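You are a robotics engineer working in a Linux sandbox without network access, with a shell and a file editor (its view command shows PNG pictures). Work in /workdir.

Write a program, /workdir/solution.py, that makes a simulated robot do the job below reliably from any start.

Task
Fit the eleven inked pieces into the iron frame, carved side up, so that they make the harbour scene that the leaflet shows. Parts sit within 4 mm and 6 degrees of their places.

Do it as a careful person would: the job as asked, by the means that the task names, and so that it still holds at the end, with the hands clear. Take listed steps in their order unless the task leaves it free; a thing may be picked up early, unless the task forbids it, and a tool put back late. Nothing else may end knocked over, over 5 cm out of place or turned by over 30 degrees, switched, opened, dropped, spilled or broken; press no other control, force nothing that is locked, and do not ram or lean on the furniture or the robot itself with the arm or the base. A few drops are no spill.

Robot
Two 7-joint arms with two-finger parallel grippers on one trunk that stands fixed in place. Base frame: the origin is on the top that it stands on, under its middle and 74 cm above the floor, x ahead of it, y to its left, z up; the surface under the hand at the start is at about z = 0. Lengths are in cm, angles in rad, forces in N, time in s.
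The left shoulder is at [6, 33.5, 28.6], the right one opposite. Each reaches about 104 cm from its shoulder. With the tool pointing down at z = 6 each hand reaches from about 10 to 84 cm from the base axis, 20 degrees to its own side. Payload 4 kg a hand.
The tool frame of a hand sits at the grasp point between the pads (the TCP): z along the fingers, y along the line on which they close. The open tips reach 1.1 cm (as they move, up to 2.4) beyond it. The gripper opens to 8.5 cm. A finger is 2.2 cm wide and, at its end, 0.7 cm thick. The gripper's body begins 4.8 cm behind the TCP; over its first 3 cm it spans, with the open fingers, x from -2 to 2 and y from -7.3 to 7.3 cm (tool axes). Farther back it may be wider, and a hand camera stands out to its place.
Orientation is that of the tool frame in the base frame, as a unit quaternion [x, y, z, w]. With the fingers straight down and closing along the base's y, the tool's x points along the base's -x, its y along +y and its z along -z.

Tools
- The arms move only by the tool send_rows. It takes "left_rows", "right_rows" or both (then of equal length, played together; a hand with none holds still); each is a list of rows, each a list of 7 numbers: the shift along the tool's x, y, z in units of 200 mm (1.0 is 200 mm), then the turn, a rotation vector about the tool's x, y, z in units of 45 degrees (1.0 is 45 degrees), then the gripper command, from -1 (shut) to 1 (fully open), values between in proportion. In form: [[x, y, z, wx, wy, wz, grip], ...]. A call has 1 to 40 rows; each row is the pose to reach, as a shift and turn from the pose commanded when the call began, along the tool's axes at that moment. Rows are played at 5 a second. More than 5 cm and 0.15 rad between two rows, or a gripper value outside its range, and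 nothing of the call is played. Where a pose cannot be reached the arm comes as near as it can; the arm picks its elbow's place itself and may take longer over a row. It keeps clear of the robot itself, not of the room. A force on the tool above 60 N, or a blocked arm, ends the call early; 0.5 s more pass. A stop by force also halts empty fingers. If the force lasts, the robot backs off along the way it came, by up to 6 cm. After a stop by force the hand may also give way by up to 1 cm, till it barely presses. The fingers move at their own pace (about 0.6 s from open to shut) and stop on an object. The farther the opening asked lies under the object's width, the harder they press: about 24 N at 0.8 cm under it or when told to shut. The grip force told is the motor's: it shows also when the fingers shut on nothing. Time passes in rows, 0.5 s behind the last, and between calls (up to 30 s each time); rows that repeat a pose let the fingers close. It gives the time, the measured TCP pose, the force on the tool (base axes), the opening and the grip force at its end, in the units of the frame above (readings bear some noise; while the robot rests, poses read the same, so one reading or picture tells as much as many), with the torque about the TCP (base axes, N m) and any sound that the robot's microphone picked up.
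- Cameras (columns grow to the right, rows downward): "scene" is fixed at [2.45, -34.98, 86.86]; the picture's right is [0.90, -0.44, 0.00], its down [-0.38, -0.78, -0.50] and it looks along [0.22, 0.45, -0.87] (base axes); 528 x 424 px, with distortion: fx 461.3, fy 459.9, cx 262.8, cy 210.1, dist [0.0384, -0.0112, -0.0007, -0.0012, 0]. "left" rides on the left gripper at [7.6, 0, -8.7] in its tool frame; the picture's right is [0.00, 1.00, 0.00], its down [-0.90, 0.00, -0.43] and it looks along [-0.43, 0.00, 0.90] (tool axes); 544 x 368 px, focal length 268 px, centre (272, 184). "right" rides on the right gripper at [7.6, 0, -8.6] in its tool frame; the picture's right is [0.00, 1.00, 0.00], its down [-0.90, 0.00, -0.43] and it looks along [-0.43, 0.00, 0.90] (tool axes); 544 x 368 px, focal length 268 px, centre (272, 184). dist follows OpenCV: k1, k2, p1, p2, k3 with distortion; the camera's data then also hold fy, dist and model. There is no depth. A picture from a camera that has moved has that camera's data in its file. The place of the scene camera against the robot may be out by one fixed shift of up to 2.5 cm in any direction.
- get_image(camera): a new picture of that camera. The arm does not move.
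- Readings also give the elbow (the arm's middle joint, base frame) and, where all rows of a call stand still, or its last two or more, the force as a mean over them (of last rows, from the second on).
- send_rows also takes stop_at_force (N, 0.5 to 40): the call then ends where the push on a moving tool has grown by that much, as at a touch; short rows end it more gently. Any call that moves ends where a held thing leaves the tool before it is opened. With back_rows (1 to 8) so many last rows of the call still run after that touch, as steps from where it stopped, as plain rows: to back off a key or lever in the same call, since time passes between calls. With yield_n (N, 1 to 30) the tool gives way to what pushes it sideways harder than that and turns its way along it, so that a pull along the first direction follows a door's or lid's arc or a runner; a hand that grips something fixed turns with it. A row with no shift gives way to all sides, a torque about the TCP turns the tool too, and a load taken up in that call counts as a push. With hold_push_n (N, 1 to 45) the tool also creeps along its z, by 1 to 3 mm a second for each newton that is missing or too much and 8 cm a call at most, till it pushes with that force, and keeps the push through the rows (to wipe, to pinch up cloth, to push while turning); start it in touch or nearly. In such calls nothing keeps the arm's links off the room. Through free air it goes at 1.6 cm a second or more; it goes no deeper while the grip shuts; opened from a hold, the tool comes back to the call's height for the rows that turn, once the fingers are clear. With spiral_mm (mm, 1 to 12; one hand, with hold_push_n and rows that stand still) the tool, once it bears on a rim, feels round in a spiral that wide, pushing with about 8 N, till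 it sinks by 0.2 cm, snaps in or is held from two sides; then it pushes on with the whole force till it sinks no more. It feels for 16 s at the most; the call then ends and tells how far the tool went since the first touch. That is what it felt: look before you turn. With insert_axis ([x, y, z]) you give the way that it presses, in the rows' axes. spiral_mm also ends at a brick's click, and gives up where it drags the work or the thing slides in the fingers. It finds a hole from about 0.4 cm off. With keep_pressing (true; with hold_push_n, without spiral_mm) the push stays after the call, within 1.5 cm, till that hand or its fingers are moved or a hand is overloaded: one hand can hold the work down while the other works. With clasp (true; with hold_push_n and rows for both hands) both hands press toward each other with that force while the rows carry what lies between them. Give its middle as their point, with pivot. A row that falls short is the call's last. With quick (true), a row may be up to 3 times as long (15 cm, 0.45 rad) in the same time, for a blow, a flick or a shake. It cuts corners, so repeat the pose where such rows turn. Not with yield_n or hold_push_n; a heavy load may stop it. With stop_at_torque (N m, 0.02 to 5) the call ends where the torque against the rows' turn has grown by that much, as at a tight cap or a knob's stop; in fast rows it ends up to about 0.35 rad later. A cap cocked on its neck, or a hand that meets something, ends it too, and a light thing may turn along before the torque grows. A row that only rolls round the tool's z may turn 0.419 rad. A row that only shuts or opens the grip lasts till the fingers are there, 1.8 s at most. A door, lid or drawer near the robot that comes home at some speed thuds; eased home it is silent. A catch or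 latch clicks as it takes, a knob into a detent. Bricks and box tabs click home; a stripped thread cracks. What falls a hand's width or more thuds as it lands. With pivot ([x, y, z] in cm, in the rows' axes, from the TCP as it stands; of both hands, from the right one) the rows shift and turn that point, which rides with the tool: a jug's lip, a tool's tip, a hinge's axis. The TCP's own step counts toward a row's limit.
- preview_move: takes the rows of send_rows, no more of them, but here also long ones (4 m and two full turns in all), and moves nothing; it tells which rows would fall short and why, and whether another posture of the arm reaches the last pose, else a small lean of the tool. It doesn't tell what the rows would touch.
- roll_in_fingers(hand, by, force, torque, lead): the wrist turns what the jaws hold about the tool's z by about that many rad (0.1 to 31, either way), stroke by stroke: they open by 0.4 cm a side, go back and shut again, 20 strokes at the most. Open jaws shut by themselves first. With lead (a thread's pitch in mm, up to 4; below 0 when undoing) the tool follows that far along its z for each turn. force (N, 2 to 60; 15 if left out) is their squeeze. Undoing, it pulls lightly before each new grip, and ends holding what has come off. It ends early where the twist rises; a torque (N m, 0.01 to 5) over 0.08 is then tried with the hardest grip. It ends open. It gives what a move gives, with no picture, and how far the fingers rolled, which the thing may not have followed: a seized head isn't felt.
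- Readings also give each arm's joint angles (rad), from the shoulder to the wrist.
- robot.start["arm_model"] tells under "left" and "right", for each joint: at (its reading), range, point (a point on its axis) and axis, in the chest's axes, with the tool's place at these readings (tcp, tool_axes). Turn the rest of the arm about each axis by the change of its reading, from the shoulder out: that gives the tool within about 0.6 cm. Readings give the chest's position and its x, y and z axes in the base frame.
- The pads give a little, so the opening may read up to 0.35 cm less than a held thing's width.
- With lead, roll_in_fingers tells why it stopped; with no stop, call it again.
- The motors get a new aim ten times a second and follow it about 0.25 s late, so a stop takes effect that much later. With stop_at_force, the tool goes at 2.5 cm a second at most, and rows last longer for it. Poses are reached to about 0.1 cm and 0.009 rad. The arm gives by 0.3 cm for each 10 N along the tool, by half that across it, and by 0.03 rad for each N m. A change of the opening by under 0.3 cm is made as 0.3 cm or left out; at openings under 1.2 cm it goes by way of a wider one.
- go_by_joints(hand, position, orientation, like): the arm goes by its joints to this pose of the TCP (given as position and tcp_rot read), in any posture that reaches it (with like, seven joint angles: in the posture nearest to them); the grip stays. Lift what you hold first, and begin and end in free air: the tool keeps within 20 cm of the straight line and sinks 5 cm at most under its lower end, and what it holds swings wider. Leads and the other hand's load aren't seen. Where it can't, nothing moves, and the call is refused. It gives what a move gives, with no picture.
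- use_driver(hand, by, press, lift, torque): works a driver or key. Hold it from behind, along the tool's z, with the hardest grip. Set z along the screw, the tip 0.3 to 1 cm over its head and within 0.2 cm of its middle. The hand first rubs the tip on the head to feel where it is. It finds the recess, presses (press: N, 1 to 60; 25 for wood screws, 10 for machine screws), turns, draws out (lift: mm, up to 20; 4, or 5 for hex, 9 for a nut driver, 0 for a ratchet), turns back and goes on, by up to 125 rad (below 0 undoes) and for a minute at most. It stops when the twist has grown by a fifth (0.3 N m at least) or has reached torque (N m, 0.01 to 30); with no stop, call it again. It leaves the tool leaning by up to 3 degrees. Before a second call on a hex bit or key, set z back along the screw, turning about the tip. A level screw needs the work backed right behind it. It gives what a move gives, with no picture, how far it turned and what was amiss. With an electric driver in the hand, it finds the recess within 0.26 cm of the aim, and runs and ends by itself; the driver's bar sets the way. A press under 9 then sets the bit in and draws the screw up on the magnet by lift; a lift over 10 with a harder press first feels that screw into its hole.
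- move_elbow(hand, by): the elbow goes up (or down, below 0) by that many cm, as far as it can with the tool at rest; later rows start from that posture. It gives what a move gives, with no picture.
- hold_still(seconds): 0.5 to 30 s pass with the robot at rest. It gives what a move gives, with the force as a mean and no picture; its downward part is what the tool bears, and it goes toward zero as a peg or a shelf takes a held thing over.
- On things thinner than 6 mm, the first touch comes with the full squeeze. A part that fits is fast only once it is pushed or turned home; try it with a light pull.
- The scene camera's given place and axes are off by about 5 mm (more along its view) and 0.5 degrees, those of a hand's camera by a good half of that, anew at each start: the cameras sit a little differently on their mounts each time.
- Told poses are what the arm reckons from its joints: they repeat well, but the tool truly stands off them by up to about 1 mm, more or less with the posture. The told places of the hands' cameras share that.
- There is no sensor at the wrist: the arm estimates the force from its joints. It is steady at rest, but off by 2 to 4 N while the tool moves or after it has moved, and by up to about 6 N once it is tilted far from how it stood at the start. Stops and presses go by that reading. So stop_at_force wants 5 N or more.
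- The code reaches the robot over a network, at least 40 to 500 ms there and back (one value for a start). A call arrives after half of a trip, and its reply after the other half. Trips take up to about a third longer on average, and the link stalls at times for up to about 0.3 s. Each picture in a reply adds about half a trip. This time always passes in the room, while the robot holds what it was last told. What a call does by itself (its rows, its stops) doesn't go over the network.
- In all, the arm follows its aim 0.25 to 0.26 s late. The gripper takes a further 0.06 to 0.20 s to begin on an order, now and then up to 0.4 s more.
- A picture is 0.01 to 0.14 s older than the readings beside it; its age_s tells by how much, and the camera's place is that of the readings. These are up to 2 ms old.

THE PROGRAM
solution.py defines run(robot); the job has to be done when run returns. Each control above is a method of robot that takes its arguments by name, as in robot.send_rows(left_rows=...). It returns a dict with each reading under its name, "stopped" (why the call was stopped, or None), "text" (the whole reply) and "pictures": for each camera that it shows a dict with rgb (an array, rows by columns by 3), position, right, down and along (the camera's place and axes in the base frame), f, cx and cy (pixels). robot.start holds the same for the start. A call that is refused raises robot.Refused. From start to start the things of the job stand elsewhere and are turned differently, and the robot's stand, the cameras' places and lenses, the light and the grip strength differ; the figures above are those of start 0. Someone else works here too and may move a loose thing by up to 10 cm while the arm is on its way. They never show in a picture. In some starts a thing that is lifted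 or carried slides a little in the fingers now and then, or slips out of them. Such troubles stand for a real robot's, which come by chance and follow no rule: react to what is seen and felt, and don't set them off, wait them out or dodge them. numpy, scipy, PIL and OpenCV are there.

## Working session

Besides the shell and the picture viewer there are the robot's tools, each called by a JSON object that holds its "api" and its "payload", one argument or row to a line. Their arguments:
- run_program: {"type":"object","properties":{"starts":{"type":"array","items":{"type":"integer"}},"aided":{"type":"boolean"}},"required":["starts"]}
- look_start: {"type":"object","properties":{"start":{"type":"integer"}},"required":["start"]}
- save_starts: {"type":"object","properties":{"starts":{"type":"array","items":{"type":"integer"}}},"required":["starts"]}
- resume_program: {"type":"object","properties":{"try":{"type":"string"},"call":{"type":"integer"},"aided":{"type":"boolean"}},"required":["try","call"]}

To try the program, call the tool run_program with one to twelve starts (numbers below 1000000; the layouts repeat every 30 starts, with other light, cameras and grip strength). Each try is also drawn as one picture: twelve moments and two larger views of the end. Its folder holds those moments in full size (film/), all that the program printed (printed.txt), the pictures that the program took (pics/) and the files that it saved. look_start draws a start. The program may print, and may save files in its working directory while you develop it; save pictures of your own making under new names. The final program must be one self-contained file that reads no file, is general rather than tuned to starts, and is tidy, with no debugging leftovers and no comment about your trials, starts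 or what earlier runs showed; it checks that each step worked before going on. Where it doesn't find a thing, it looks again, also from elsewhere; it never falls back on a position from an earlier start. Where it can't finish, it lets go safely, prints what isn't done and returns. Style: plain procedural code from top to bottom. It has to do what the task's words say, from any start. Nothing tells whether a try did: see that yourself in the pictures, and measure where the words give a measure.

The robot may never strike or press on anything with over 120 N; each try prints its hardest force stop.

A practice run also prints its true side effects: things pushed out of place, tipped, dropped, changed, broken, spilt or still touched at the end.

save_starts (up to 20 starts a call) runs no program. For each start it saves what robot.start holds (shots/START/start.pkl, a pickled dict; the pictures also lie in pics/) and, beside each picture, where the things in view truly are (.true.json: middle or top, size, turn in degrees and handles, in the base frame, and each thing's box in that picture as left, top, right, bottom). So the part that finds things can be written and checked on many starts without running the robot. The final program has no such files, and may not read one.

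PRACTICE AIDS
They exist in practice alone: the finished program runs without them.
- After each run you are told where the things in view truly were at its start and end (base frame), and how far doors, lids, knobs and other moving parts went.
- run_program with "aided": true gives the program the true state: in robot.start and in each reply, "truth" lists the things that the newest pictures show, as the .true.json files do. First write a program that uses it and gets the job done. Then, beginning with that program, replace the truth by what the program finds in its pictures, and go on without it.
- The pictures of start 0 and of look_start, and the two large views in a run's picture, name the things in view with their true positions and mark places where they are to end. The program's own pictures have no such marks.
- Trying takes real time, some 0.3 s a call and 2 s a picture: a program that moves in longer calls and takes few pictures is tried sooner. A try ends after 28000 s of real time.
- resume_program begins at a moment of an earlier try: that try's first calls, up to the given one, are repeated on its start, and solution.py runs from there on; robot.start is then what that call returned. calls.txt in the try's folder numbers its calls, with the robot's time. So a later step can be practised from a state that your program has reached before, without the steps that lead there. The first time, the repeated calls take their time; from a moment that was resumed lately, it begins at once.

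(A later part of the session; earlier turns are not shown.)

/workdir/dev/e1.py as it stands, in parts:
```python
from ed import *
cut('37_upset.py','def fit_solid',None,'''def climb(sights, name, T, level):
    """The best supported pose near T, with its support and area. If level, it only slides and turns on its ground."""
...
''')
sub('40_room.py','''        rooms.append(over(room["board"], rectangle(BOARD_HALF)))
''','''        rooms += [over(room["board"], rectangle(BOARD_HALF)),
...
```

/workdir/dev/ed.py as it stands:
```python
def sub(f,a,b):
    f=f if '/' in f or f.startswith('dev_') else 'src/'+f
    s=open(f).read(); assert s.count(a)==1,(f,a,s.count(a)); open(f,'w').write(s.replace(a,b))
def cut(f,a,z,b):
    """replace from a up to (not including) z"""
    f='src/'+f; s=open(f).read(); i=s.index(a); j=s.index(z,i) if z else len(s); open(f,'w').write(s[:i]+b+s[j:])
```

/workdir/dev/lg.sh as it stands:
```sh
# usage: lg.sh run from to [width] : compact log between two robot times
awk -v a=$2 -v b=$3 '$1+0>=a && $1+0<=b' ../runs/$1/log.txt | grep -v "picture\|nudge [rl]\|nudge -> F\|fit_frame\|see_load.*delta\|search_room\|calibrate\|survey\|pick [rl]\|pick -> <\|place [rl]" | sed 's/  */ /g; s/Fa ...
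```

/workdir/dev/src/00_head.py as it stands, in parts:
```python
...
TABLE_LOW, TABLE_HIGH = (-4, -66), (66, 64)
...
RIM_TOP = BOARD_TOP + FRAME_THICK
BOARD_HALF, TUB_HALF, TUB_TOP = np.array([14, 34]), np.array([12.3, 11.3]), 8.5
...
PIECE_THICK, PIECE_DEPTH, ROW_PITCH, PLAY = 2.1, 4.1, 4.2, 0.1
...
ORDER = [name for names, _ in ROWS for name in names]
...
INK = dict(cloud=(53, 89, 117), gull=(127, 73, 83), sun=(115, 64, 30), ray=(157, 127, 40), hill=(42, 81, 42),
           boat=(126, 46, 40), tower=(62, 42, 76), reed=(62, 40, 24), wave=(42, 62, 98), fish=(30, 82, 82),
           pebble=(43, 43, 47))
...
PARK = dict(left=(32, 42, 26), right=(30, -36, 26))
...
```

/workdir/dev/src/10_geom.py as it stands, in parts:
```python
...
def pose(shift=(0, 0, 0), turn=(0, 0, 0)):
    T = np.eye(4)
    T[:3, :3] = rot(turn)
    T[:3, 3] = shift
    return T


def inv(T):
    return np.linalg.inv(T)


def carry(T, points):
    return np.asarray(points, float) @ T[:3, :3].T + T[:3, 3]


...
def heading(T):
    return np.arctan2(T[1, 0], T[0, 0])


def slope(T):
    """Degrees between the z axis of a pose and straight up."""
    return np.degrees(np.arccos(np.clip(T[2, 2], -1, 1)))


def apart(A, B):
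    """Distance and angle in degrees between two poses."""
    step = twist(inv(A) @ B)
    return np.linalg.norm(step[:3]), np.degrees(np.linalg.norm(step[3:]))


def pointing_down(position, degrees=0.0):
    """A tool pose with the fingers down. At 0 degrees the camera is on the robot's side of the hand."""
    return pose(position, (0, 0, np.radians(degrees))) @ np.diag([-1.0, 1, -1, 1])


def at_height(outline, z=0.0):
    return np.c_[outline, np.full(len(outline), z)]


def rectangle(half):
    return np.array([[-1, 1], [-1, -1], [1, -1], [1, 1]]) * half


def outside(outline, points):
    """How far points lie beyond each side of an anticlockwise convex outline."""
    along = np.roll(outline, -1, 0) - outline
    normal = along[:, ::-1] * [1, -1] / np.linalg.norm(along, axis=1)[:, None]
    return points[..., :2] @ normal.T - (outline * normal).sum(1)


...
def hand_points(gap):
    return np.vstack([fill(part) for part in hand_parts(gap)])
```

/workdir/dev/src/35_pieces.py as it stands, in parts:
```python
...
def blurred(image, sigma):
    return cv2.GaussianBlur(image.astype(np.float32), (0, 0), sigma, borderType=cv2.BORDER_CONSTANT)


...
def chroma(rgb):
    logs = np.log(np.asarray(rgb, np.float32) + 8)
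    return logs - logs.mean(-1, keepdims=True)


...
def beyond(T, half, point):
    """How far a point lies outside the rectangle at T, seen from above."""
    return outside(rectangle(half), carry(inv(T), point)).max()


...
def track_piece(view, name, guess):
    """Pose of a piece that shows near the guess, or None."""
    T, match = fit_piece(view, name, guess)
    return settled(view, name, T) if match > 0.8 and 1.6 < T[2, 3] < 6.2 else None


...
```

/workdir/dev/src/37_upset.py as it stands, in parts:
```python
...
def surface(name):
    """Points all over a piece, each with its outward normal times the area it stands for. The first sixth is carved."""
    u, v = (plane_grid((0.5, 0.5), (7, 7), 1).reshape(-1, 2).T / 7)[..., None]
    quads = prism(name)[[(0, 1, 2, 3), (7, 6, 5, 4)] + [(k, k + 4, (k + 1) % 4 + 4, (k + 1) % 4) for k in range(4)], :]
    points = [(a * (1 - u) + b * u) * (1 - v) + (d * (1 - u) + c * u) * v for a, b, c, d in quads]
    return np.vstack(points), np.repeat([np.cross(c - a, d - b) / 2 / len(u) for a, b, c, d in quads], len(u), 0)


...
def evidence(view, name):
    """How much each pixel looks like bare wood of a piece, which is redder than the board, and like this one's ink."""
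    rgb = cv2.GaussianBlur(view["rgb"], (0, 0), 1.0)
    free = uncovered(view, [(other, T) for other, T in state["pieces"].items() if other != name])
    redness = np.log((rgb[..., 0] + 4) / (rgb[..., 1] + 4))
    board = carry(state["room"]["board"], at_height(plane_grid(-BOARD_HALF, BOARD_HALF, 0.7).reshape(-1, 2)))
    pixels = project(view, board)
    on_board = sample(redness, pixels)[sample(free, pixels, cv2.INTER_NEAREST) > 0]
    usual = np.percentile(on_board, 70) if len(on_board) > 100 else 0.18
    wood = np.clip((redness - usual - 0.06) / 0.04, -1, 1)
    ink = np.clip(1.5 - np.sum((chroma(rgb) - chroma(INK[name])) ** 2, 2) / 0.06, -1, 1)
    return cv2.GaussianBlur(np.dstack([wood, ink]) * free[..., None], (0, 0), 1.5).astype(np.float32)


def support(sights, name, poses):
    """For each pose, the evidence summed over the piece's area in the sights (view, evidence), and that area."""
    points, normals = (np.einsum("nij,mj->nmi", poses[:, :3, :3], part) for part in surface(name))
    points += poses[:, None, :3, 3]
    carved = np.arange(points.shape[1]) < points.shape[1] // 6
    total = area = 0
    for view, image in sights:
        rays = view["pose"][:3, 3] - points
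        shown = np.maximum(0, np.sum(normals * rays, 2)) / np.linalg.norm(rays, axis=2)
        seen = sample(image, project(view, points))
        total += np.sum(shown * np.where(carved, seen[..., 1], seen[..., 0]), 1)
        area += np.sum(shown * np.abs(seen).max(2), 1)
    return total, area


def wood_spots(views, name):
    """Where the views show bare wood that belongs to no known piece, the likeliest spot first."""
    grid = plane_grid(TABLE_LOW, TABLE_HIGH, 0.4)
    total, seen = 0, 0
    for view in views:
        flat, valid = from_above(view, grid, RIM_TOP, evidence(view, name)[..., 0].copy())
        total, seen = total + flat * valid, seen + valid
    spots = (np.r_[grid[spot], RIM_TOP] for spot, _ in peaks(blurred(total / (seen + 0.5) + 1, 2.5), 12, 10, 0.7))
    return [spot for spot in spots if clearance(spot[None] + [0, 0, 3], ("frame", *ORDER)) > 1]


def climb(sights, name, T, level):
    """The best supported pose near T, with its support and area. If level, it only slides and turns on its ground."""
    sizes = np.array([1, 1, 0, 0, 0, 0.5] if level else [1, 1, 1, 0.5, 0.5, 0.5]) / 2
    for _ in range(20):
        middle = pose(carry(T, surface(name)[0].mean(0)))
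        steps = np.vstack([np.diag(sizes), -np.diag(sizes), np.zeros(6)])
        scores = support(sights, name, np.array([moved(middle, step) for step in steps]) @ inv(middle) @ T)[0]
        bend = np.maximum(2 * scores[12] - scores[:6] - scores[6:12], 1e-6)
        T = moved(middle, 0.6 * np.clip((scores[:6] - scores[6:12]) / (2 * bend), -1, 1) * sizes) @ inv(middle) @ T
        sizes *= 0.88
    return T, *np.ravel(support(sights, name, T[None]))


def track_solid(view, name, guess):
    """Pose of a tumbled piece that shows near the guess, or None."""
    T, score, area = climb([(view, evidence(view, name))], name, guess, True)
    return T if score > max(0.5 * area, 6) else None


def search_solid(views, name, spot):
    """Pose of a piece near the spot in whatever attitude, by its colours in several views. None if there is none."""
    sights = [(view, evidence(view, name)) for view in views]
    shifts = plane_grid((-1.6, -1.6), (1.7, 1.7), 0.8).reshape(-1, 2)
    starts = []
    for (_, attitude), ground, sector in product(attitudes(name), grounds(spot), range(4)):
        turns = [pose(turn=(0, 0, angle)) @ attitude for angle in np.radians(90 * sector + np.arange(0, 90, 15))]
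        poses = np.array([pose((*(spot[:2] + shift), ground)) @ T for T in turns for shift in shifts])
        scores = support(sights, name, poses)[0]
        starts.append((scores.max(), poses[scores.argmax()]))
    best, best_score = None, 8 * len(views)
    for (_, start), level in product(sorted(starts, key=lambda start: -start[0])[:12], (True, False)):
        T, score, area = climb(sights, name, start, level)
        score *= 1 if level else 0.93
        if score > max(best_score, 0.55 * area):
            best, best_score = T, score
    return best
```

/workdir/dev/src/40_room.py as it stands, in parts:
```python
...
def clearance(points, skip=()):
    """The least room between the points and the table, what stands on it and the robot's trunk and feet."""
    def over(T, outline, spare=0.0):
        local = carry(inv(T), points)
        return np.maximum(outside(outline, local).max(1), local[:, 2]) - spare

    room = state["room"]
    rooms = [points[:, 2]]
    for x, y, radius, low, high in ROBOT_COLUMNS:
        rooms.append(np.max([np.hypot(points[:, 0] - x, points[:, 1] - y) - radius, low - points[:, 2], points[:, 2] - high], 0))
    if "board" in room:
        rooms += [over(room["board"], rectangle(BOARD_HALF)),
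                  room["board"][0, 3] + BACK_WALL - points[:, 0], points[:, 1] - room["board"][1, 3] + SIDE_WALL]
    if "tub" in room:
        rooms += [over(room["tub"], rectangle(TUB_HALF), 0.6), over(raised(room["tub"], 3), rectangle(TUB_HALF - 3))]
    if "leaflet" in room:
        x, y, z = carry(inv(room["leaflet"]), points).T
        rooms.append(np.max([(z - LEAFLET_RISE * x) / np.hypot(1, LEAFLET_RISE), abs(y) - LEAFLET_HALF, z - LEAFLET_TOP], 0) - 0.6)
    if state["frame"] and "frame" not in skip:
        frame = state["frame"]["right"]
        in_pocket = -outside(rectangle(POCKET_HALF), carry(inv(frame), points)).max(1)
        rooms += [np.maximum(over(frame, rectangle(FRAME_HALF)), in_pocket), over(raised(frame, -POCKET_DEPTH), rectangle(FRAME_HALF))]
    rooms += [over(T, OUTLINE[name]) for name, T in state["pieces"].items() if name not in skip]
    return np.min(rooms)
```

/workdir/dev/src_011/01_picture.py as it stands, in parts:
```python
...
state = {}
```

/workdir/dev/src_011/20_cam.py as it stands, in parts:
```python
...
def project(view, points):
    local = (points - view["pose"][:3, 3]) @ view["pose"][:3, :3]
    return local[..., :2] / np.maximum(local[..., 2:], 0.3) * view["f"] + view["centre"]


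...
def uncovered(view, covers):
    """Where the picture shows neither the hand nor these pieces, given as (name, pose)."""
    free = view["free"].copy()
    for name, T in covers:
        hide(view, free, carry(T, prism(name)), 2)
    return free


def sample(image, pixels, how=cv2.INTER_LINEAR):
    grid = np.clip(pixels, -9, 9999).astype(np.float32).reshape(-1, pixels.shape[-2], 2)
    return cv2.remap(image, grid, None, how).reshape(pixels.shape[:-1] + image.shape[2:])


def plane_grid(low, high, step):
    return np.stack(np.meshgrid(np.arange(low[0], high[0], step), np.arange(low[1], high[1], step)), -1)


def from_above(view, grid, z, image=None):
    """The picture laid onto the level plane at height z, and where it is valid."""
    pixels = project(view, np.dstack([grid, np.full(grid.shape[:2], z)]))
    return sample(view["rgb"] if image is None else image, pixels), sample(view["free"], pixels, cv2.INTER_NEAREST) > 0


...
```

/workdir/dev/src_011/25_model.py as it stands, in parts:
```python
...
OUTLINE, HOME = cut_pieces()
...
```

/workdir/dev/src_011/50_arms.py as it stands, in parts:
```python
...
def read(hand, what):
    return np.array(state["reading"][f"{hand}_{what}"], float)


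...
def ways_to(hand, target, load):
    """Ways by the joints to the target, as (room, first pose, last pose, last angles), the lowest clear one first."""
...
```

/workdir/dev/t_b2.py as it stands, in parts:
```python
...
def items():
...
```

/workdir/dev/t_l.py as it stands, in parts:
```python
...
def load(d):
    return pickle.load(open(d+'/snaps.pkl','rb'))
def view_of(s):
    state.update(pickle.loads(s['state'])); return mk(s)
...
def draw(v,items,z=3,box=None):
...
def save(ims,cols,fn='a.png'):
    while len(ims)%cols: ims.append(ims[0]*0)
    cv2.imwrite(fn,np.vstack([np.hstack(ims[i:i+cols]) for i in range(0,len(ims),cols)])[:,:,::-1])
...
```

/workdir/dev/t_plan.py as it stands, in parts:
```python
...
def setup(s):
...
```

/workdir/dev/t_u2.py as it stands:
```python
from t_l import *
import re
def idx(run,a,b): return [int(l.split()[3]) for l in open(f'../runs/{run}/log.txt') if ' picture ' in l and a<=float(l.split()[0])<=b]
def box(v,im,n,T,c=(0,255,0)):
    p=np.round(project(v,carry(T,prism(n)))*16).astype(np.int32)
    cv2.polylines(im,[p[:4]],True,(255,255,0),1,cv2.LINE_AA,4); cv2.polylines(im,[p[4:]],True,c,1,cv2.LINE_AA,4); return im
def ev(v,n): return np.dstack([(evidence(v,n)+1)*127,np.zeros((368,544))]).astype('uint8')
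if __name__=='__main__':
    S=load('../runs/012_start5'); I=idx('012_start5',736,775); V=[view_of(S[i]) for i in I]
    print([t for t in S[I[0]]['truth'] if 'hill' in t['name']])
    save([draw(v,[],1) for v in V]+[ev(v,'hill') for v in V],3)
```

View /workdir/dev/a.png

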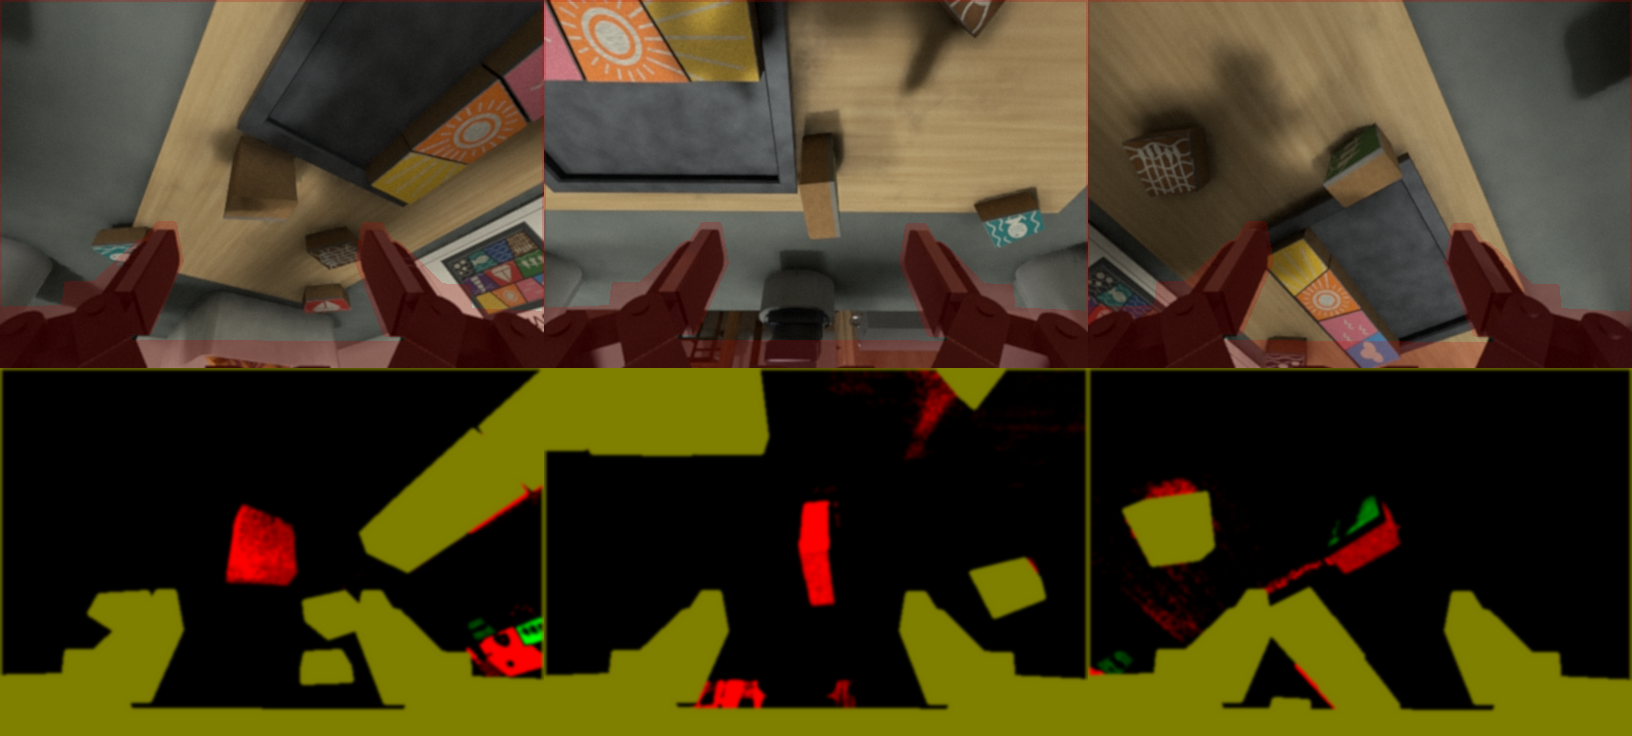

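```bash
cd /workdir/dev; cat > e6.py <<'EOF'
from ed import *
sub('37_upset.py','''    ink = np.clip(1.5 - np.sum((chroma(rgb) - chroma(INK[name])) ** 2, 2) / 0.06, -1, 1)
''','''    ink = np.clip(1.5 - np.sum((chroma(rgb) - chroma(INK[name])) ** 2, 2) / 0.08, -0.1 - 0.9 * (wood > 0), 1)
''')
sub('37_upset.py','''    carved = np.arange(points.shape[1]) < points.shape[1] // 6
''','''    carved = surface(name)[0][:, 2] > -0.3
''')
sub('37_upset.py','''        seen = sample(image, project(view, points))
        total += np.sum(shown * np.where(carved, seen[..., 1], seen[..., 0]), 1)
        area += np.sum(shown * np.abs(seen).max(2), 1)
''','''        wood, ink = np.moveaxis(sample(image, project(view, points)), 2, 0)
        seen = shown * np.where(carved, ink, wood)
        total, area = total + seen.sum(1), area + np.abs(seen).sum(1)
''')
sub('37_upset.py',' times the area it stands for. The first sixth is carved."""',' times the area it stands for."""')
cut('37_upset.py','def wood_spots','def climb','''def wood_spots(views, name):
    """Where the views show bare wood that belongs to no known piece, the likeliest spot first."""
    grid = plane_grid(TABLE_LOW, TABLE_HIGH, 0.4)
    images = [evidence(view, name)[..., 0].copy() for view in views]
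    layers = []
    for height in (2.5, 4, 5.5):
        flats, valid = np.swapaxes([from_above(view, grid, height, image) for view, image in zip(views, images)], 0, 1)
        layers.append(blurred(np.sum(flats * valid, 0) / (np.sum(abs(flats) * valid, 0) + 0.5) + 1, 2))
    spots = (np.r_[grid[spot], RIM_TOP] for spot, _ in peaks(np.max(layers, 0), 30, 10, 0.5))
    return [spot for spot in spots if clearance(spot[None] + [0, 0, 3], ("frame", *ORDER)) > 1]


''')
EOF
python e6.py; cat > t_u3.py <<'EOF'
from t_u2 import *
_p=peaks
def peaks(*a):
    for s,v in _p(*a):
        L.append(round(v,2)); yield s,v
import t_l
for run,n,sw,cl in (('012_start5','hill',((617,641),(642,689),(690,736)),(736,775)),('012_start7','cloud',((240,267),),(268,314)),('011_start1','cloud',((205,235),(236,290)),None)):
    S=load('../runs/'+run)
    for a,b in sw:
        V=[view_of(S[i]) for i in idx(run,a,b)][-8:]; state['pieces'].pop(n,None); L=[]
        wood_spots.__globals__['peaks']=peaks
        sp=wood_spots(V,n); print(run,len(V),[s[:2].round().tolist() for s in sp],L)
    if cl:
        I=idx(run,*cl); V=[view_of(S[i]) for i in I]; t=time.time(); T=search_solid(V,n,sp[0]); print(time.time()-t)
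        print([t for t in S[I[0]]['truth'] if n in t['name']],carry(T,[0,0,-1.05]),slope(T),np.degrees(heading(T)),support([(v,evidence(v,n)) for v in V],n,T[None]))
        for v in V:
            E=track_piece(v,n,T); U=track_solid(v,n,T); print(E is not None and apart(E,T),U is not None and apart(U,T))
from t_plan import setup
setup(7); S=load('../runs/012_start7'); v=view_of(S[32]); state['reading']=S[32]['read']
P=carry(state['aim']['left'],hand_points(8.5)); print(state['aim']['left'][:3,3],clearance(P),clearance(P,ORDER),P[np.argmin([clearance(p[None]) for p in P])],state['room']['leaflet'][:3,3], read('left','joint angles'))
state['pieces']['cloud']=pose((31.72,16.87,.9),(0,0,np.radians(-108.5)))@pose(turn=(np.pi,0,0)); print(clearance(P), list(ways_to('left',pointing_down(PARK['left'],90),None)))
EOF
python t_u3.py
```

```text
012_start5 8 [[25.0, -2.0], [15.0, 60.0]] [1.76, 1.72, 1.66, 1.65, 1.64, 1.64, 1.59, 1.46, 1.45, 1.39, 1.39, 1.36, 1.34, 1.32, 1.31, 1.27, 1.19, 1.12, 1.1, 1.1, 1.09, 1.0, 1.0, 1.0, 1.0, 1.0, 1.0, 1.0, 1.0, 1.0]
012_start5 8 [[50.0, -3.0], [25.0, -2.0], [50.0, 60.0]] [1.73, 1.63, 1.61, 1.6, 1.58, 1.55, 1.52, 1.48, 1.47, 1.45, 1.36, 1.33, 1.32, 1.31, 1.26, 1.22, 1.2, 1.18, 1.13, 1.07, 1.0, 1.0, 1.0, 1.0, 1.0, 1.0, 1.0, 1.0, 1.0, 1.0]
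012_start5 8 [[25.0, -2.0], [-1.0, -10.0], [-1.0, 8.0], [16.0, 60.0]] [1.71, 1.71, 1.71, 1.71, 1.69, 1.65, 1.62, 1.58, 1.53, 1.45, 1.37, 1.37, 1.36, 1.17, 1.1, 1.0, 1.0, 1.0, 1.0, 1.0, 1.0, 1.0, 1.0, 1.0, 1.0, 1.0, 1.0, 1.0, 1.0, 1.0]
1.464043378829956Traceback (most recent call last):
  File "/workdir/dev/t_u3.py", line 15, in <module>
    print([t for t in S[I[0]]['truth'] if n in t['name']],carry(T,[0,0,-1.05]),slope(T),np.degrees(heading(T)),support([(v,evidence(v,n)) for v in V],n,T[None]))
                                                          ~~~~~^^^^^^^^^^^^^^^
  File "<string>", line 103, in carry
TypeError: 'NoneType' object is not subscriptable
```

```bash
cd /workdir/dev; cat > e7.py <<'EOF'
from ed import *
sub('37_upset.py','blurred(np.sum(flats * valid, 0) / (np.sum(abs(flats) * valid, 0) + 0.5) + 1, 2))','blurred(np.sum(np.maximum(flats, 0) * valid, 0) / (np.sum(abs(flats) * valid, 0) + 1), 2))')
sub('37_upset.py','peaks(np.max(layers, 0), 30, 10, 0.5)','peaks(np.max(layers, 0), 60, 10, 0.2)')
EOF
python e7.py; cat > t_u4.py <<'EOF'
from t_u2 import *
S=load('../runs/012_start5'); n='hill'; I=idx('012_start5',736,775); V=[view_of(S[i]) for i in I]
g=search_solid.__globals__; c=g['climb']; R=[]
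def cl(*a):
    r=c(*a); R.append(r); print(a[3],carry(r[0],[0,0,-1.05]),round(slope(r[0])),r[1:],np.round(r[0][:3,2],2)); return r
g['climb']=cl
search_solid(V,n,np.array([25,-2,2.2])); T=max(R,key=lambda r:r[1])[0]
save([box(v,draw(v,[],1),n,T) for v in V]+[box(v,ev(v,n),n,T) for v in V],3)
EOF
python t_u4.py | head -12
```

```text
True [24.789 -2.863  3.843] 90 (np.float64(15.431468843157692), np.float64(21.355478568902722)) [ 0.12 -0.99  0.  ]
False [24.758 -2.94   3.821] 87 (np.float64(16.27463579461199), np.float64(21.10444354055732)) [ 0.16 -0.99  0.06]
True [24.44  -2.896  3.288] 90 (np.float64(11.93787709768737), np.float64(23.348808484171265)) [ 0.12 -0.99 -0.  ]
False [24.664 -2.912  3.475] 88 (np.float64(15.047781143752697), np.float64(22.536207233241527)) [ 0.14 -0.99  0.03]
True [24.79  -2.863  3.843] 90 (np.float64(15.432725584350994), np.float64(21.355043313490363)) [ 0.12 -0.99  0.  ]
False [24.76  -2.936  3.826] 87 (np.float64(16.262723128434768), np.float64(21.074516980424534)) [ 0.15 -0.99  0.05]
True [24.391 -2.811  2.95 ] 90 (np.float64(5.943438207903644), np.float64(28.274721045604515)) [ 0.09 -1.    0.  ]
False [24.473 -2.897  3.524] 87 (np.float64(9.272035088784099), np.float64(25.843336384960995)) [ 0.11 -0.99  0.05]
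True [24.356 -2.757  2.95 ] 90 (np.float64(4.0966702991066), np.float64(29.33702567508158)) [ 0.06 -1.    0.  ]
False [24.656 -2.898  3.624] 87 (np.float64(10.866948882062935), np.float64(23.024150905330483)) [ 0.08 -1.    0.06]
True [24.39  -2.811  2.95 ] 90 (np.float64(5.94753336473741), np.float64(28.27680300829023)) [ 0.09 -1.    0.  ]
False [25.232 -2.862  3.65 ] 87 (np.float64(8.98767831502868), np.float64(25.674451994597238)) [ 0.09 -0.99  0.05]
```

```bash
cd /workdir/dev; sed -i 's/None, 8 \* len(views)/None, 3 * len(views)/; s/max(0.5 \* area, 6)/max(0.4 * area, 2.5)/; s/max(best_score, 0.55 \* area)/max(best_score, 0.45 * area)/' src/37_upset.py; python t_u3.py 2>&1 | sed 's/np.float64//g' | cut -c1-260
```

```text
012_start5 8 [[25.0, -2.0], [50.0, -3.0]] [0.69, 0.63, 0.61, 0.58, 0.54, 0.52, 0.5, 0.46, 0.46, 0.45, 0.43, 0.4, 0.35, 0.35, 0.33, 0.33, 0.32, 0.31, 0.25, 0.23, 0.23, 0.23, 0.23, 0.21, 0.2]
012_start5 8 [[25.0, -2.0]] [0.61, 0.58, 0.49, 0.47, 0.45, 0.44, 0.44, 0.41, 0.39, 0.38, 0.37, 0.36, 0.36, 0.34, 0.33, 0.32, 0.3, 0.27, 0.25, 0.22, 0.21, 0.21]
012_start5 8 [[26.0, -2.0], [22.0, -3.0]] [0.67, 0.6, 0.59, 0.58, 0.58, 0.56, 0.53, 0.51, 0.49, 0.49, 0.44, 0.4, 0.34, 0.32, 0.3, 0.28, 0.28, 0.27, 0.26, 0.25, 0.24, 0.22, 0.21]
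1.5237083435058594
[{'name': 'hill piece', 'centre': [24.7, -2.8, 3.9], 'size': [5.9, 4.1, 2.1], 'yaw': -177.0, 'tilt': 90, 'foot_top_z': [0.9, 6.8]}] [24.79  -2.864  3.843] 89.99999999999999 96.92298462547036 (array([15.44]), array([21.354]))
False ((0.32882187170638116), (9.746012368485196))
False ((0.09577362313132778), (0.07742770350305812))
False False
012_start7 8 [[32.0, 62.0], [22.0, 62.0], [32.0, 17.0], [40.0, 62.0], [26.0, 62.0], [18.0, 62.0], [4.0, 62.0], [36.0, 60.0], [-3.0, 62.0], [44.0, 62.0], [50.0, -9.0], [25.0, 58.0], [32.0, 13.0], [42.0, 58.0]] [0.68, 0.65, 0.65, 0.64, 0.64, 0.63, 0.63, 0.63, 0.
1.6076147556304932
Traceback (most recent call last):
  File "/workdir/dev/t_u3.py", line 15, in <module>
    print([t for t in S[I[0]]['truth'] if n in t['name']],carry(T,[0,0,-1.05]),slope(T),np.degrees(heading(T)),support([(v,evidence(v,n)) for v in V],n,T[None]))
                                                          ~~~~~^^^^^^^^^^^^^^^
  File "<string>", line 103, in carry
TypeError: 'NoneType' object is not subscriptable
```

```bash
cd /workdir/dev; cat > e8.py <<'EOF'
from ed import *
cut('37_upset.py','def track_solid','def search_solid','''def track_solid(view, name, guess):
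    """Pose of a tumbled piece that shows near the guess, or None. A guess that fits nearly as well is kept."""
    sights = [(view, evidence(view, name))]
    T, score, area = climb(sights, name, guess, True)
    if score <= 0.2 * area:
        return None
    return guess if support(sights, name, guess[None])[0][0] > score - 0.12 * area else T


''')
sub('37_upset.py','''    return [spot for spot in spots if clearance(spot[None] + [0, 0, 3], ("frame", *ORDER)) > 1]
''','''    return [spot for spot in spots if beyond(state["room"]["board"], BOARD_HALF, spot) < 15
            and clearance(spot[None] + [0, 0, 3], ("frame", *ORDER)) > 1]
''')
EOF
python e8.py; sed -i 's/print(run,len(V),\(.*\),L)/print(run,len(V),\1)/' t_u3.py; python t_u3.py 2>&1 | sed 's/np.float64//g' | cut -c1-260
```

```text
012_start5 8 [[25.0, -2.0], [50.0, -3.0]]
012_start5 8 [[25.0, -2.0]]
012_start5 8 [[26.0, -2.0], [22.0, -3.0]]
1.5793054103851318
[{'name': 'hill piece', 'centre': [24.7, -2.8, 3.9], 'size': [5.9, 4.1, 2.1], 'yaw': -177.0, 'tilt': 90, 'foot_top_z': [0.9, 6.8]}] [24.79  -2.864  3.843] 89.99999999999999 96.92298462547036 (array([15.44]), array([21.354]))
False ((3.66205343881779e-15), (3.917720334205903e-16))
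False ((3.66205343881779e-15), (3.917720334205903e-16))
False False
012_start7 8 [[32.0, 17.0], [50.0, -9.0], [32.0, 13.0]]
1.5843400955200195
[{'name': 'cloud piece', 'centre': [31.7, 16.8, 2.0], 'size': [4.6, 4.1, 2.1], 'yaw': -108.0, 'tilt': 180, 'foot_top_z': [0.9, 3.0]}] [31.706 16.817  1.95 ] 180.0 -108.82090142677234 (array([26.417]), array([28.794]))
False ((5.0242958677880805e-15), (1.0088026831223222e-15))
False ((5.0242958677880805e-15), (1.0088026831223222e-15))
False ((5.0242958677880805e-15), (1.0088026831223222e-15))
011_start1 8 [[41.0, 16.0], [40.0, 12.0], [51.0, 3.0]]
011_start1 8 [[41.0, 16.0], [38.0, 13.0], [51.0, 3.0]]
[32.5   15.934 11.2  ] 7.119499197782567 7.905017700685166 [35.631 19.012 10.119] [49.4  4.4  0.2] [ 0.593  0.34   0.037  2.211 -0.024  0.593 -2.634]
-1.5269448804873842 []
```

```bash
cd /workdir/dev; cat > e9.py <<'EOF'
from ed import *
sub('40_room.py','''    def over(T, outline, spare=0.0):
        local = carry(inv(T), points)
        return np.maximum(outside(outline, local).max(1), local[:, 2]) - spare
''','''    def over(T, outline, thick=np.inf):
        local = carry(inv(T), points)
        return np.max([outside(outline, local).max(1), local[:, 2], -thick - local[:, 2]], 0)
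''')
sub('40_room.py','over(room["tub"], rectangle(TUB_HALF), 0.6),','over(room["tub"], rectangle(TUB_HALF)) - 0.6,')
sub('40_room.py','over(T, OUTLINE[name]) for','over(T, OUTLINE[name], PIECE_THICK) for')
EOF
python e9.py; cat > t_u5.py <<'EOF'
from t_u2 import *
for run,n,cl,sp in (('012_start5','hill',(736,775),(25,-2,2.2)),('012_start7','cloud',(268,314),(32,17,2.2))):
    S=load('../runs/'+run); V=[view_of(S[i]) for i in idx(run,*cl)]; T=search_solid(V,n,np.array(sp))
    P,N=surface(n); P=carry(T,P); N=N@T[:3,:3].T
    for v in V:
        rgb=cv2.GaussianBlur(v['rgb'],(0,0),1); red=np.log((rgb[...,0]+4)/(rgb[...,1]+4)); r2=np.log((rgb[...,0]+4)/(rgb[...,2]+4))
        b=project(v,carry(state["room"]["board"], at_height(plane_grid(-BOARD_HALF, BOARD_HALF, 0.7).reshape(-1, 2)))); ok=sample(uncovered(v,state['pieces'].items()),b,cv2.INTER_NEAREST)>0
        o=[]
        for k in range(1,6):
            s=slice(49*k,49*k+49); ray=v['pose'][:3,3]-P[s].mean(0)
            if N[s][0]@ray/np.linalg.norm(ray)/np.linalg.norm(N[s][0])>.2: o.append((round(N[s][0][2]/np.linalg.norm(N[s][0]),1).item(),np.percentile(sample(red,project(v,P[s])),[30,50,80]).round(2).tolist()))
        print(np.percentile(sample(red,b)[ok],[30,50,70,90]).round(2),o,np.ravel(support([(v,evidence(v,n))],n,T[None])))
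EOF
python t_u5.py
```

```text
[0.16 0.18 0.18 0.2 ] [(-0.0, [0.25, 0.26, 0.27]), (1.0, [0.25, 0.25, 0.27])] [6.601 9.024]
[0.02 0.15 0.16 0.17] [(0.0, [0.33, 0.35, 0.37]), (1.0, [0.23, 0.25, 0.25])] [8.694 9.284]
[0.07 0.17 0.18 0.2 ] [(1.0, [0.24, 0.25, 0.26])] [0.137 3.047]
[0.16 0.18 0.18 0.19] [(1.0, [0.26, 0.26, 0.27]), (-0.0, [0.31, 0.33, 0.35])] [7.536 8.063]
[-0.01  0.16  0.17  0.18] [(1.0, [0.25, 0.26, 0.26]), (0.0, [0.35, 0.37, 0.39])] [12.005 13.401]
[-0.01  0.17  0.18  0.19] [(1.0, [0.26, 0.26, 0.26])] [6.868 7.324]
```

```bash
cd /workdir/dev; sed -i 's/(redness - usual - 0.06) \/ 0.04/(redness - usual - 0.048) \/ 0.025/' src/37_upset.py; python t_u5.py; python t_u3.py 2>&1 | sed 's/np.float64//g' | cut -c1-230 | grep -v "^False"; sh lg.sh 012_start0 660 800 130 | grep -v "see .* -> F" | head -30
```

```text
[0.16 0.18 0.18 0.2 ] [(-0.0, [0.25, 0.26, 0.27]), (1.0, [0.25, 0.25, 0.27])] [14.055 15.694]
[0.02 0.15 0.16 0.17] [(0.0, [0.33, 0.35, 0.37]), (1.0, [0.23, 0.25, 0.25])] [ 9.892 10.509]
[0.07 0.17 0.18 0.2 ] [(1.0, [0.24, 0.25, 0.26])] [3.663 5.882]
[0.16 0.18 0.18 0.19] [(1.0, [0.26, 0.26, 0.27]), (-0.0, [0.31, 0.33, 0.35])] [12.068 12.676]
[-0.01  0.16  0.17  0.18] [(1.0, [0.25, 0.26, 0.26]), (0.0, [0.35, 0.38, 0.39])] [16.444 17.899]
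[-0.01  0.17  0.18  0.19] [(1.0, [0.26, 0.26, 0.26])] [16.346 16.83 ]
012_start5 8 [[25.0, -2.0], [50.0, -3.0]]
012_start5 8 [[25.0, -2.0], [50.0, -2.0]]
012_start5 8 [[25.0, -2.0], [21.0, -3.0]]
1.6370224952697754
[{'name': 'hill piece', 'centre': [24.7, -2.8, 3.9], 'size': [5.9, 4.1, 2.1], 'yaw': -177.0, 'tilt': 90, 'foot_top_z': [0.9, 6.8]}] [24.808 -2.869  3.843] 89.99999999999999 97.16686703433511 (array([27.617]), array([32.086]))
012_start7 8 [[32.0, 17.0], [32.0, 13.0], [50.0, -9.0]]
1.6870906352996826
[{'name': 'cloud piece', 'centre': [31.7, 16.8, 2.0], 'size': [4.6, 4.1, 2.1], 'yaw': -108.0, 'tilt': 180, 'foot_top_z': [0.9, 3.0]}] [31.694 16.824  1.95 ] 180.0 -108.45939394371058 (array([44.856]), array([47.405]))
011_start1 8 [[41.0, 16.0], [40.0, 12.0], [50.0, 3.0]]
011_start1 8 [[41.0, 16.0], [38.0, 13.0], [51.0, 3.0]]
[32.5   15.934 11.2  ] 7.119499197782567 7.905017700685166 [35.631 19.012 10.119] [49.4  4.4  0.2] [ 0.593  0.34   0.037  2.211 -0.024  0.593 -2.634]
7.1192156862745115 [((7.0903823236547865), array([[-0.5  ,  0.866,  0.   , 32.5  ],
       [ 0.866,  0.5  ,  0.   , 15.934],
       [ 0.   ,  0.   , -1.   , 11.2  ],
       [ 0.   ,  0.   ,  0.   ,  1.   ]]), array([[-0., -1.,  0., 32.],
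       [-1.,  0.,  0., 42.],
       [ 0.,  0., -1., 26.],
       [ 0.,  0.,  0.,  1.]]), array([-0.338, -0.019, -0.   ,  2.041, -0.   ,  1.12 ,  1.909])), ((7.659215686274512), array([[-0.5  ,  0.866,  0.   , 32.5  ],
       [ 0.866,  0.5  ,  0.   , 15.934],
       [ 0.   ,  0.   , -1.   , 13.   ],
       [ 0.   ,  0.   ,  0.   ,  1.   ]]), array([[-0., -1.,  0., 32.],
       [-1.,  0.,  0., 42.],
       [ 0.,  0., -1., 26.],
       [ 0.,  0.,  0.,  1.]]), array([-0.338, -0.019, -0.   ,  2.041, -0.   ,  1.12 ,  1.909])), ((8.859215686274512), array([[-0.5  ,  0.866,  0.   , 32.5  ],
       [ 0.866,  0.5  ,  0.   , 15.934],
       [ 0.   ,  0.   , -1.   , 17.   ],
       [ 0.   ,  0.   ,  0.   ,  1.   ]]), array([[-0., -1.,  0., 32.],
       [-1.,  0.,  0., 42.],
       [ 0.,  0., -1., 26.],
       [ 0.,  0.,  0.,  1.]]), array([-0.338, -0.019, -0.   ,  2.041, -0.   ,  1.12 ,  1.909])), ((10.359215686274512), array([[-0.5  ,  0.866,  0.   , 32.5  ],
       [ 0.866,  0.5  ,  0.   , 15.934],
       [ 0.   ,  0.   , -1.   , 22.   ],
       [ 0.   ,  0.   ,  0.   ,  1.   ]]), array([[-0., -1.,  0., 32.],
       [-1.,  0.,  0., 42.],
       [ 0.,  0., -1., 26.],
       [ 0.,  0.,  0.,  1.]]), array([-0.338, -0.019, -0.   ,  2.041, -0.   ,  1.12 ,  1.909]))]
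 662.6 glide left <41.62 -11.99 4.51 h-111.3 s-0.0> -> F 
 664.4 glide left <41.75 -12.04 7.89 h-111.0 s-0.5> <41.62 -11.99 9.51 h-111.3 s-0.0> -> F 
 664.4 pick -> None 
 664.4 see hill -> T <41.72 -11.78 3.00 h68.7 s0.0> true ([41.7,-11.8,2.0],69.0,0)
 664.4 best_grasp hill <41.72 -11.78 3.00 h68.7 s0.0> 2 -> (left (F,180,(0.7,0,0,1.4)))
 675.2 see hill -> T <41.70 -11.87 3.00 h68.7 s0.0> true ([41.7,-11.8,2.0],69.0,0)
 679.5 glide left <41.61 -12.10 4.51 h68.7 s-0.0> -> F 
 681.3 glide left <41.73 -12.18 7.92 h68.7 s-0.5> <41.61 -12.10 9.51 h68.7 s-0.0> -> F 
 681.3 pick -> None 
 681.3 see hill -> T <41.69 -11.87 3.00 h68.7 s0.0> true ([41.7,-11.8,2.0],69.0,0)
 681.3 best_grasp hill <41.69 -11.87 3.00 h68.7 s0.0> 3 -> (right (F,0,(0.7,0,0,1.4)))
 707.6 see hill -> T <41.70 -11.79 3.00 h68.4 s0.0> true ([41.7,-11.8,2.0],69.0,0)
 709.8 STOP call 278 send_rows the force on the tool changed by as much as was asked; the commanded pose now lies on the row's lin
 712.2 glide right <41.61 -12.02 4.51 h-111.6 s-0.0> -> F 
 714.0 pick -> None 
 714.0 see hill -> T <41.69 -11.79 3.00 h68.5 s0.0> true ([41.7,-11.8,2.0],69.0,0)
 714.0 best_grasp hill <41.69 -11.79 3.00 h68.5 s0.0> 4 -> (right (F,0,(0.44999999999999996,0,0,1.4)))
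 715.8 see hill -> T <41.71 -11.78 3.00 h68.4 s0.0> true ([41.7,-11.8,2.0],69.0,0)
 720.0 STOP call 286 send_rows the held thing left the tool; the commanded pose is now the measured one
 721.9 glide right <41.62 -12.01 4.76 h-111.6 s-0.0> <41.62 -12.01 4.76 h-111.6 s-0.0> -> F 
 724.8 pick -> None 
 724.8 see hill -> T <42.17 -12.00 3.00 h66.0 s0.0> true ([42.1,-12.0,2.0],66.0,0)
 724.8 best_grasp hill <42.17 -12.00 3.00 h66.0 s0.0> 0 -> (right (F,0,(0.7,0,0,1.4)))
 726.7 see hill -> T <42.16 -11.98 3.00 h66.0 s0.0> true ([42.1,-12.0,2.0],66.0,0)
 728.9 STOP call 294 send_rows the force on the tool changed by as much as was asked; the commanded pose now lies on the row's lin
 731.2 glide right <42.07 -12.20 4.51 h-114.0 s-0.0> -> F 
 733.0 pick -> None 
 733.0 see hill -> T <42.19 -12.00 3.00 h66.0 s0.0> true ([42.1,-12.0,2.0],66.0,0)
 733.0 best_grasp hill <42.19 -12.00 3.00 h66.0 s0.0> 1 -> (left (F,0,(0.7,0,0,1.4)))
 750.9 see hill -> T <42.23 -11.95 3.00 h66.3 s0.0> true ([42.1,-12.0,2.0],66.0,0)
```

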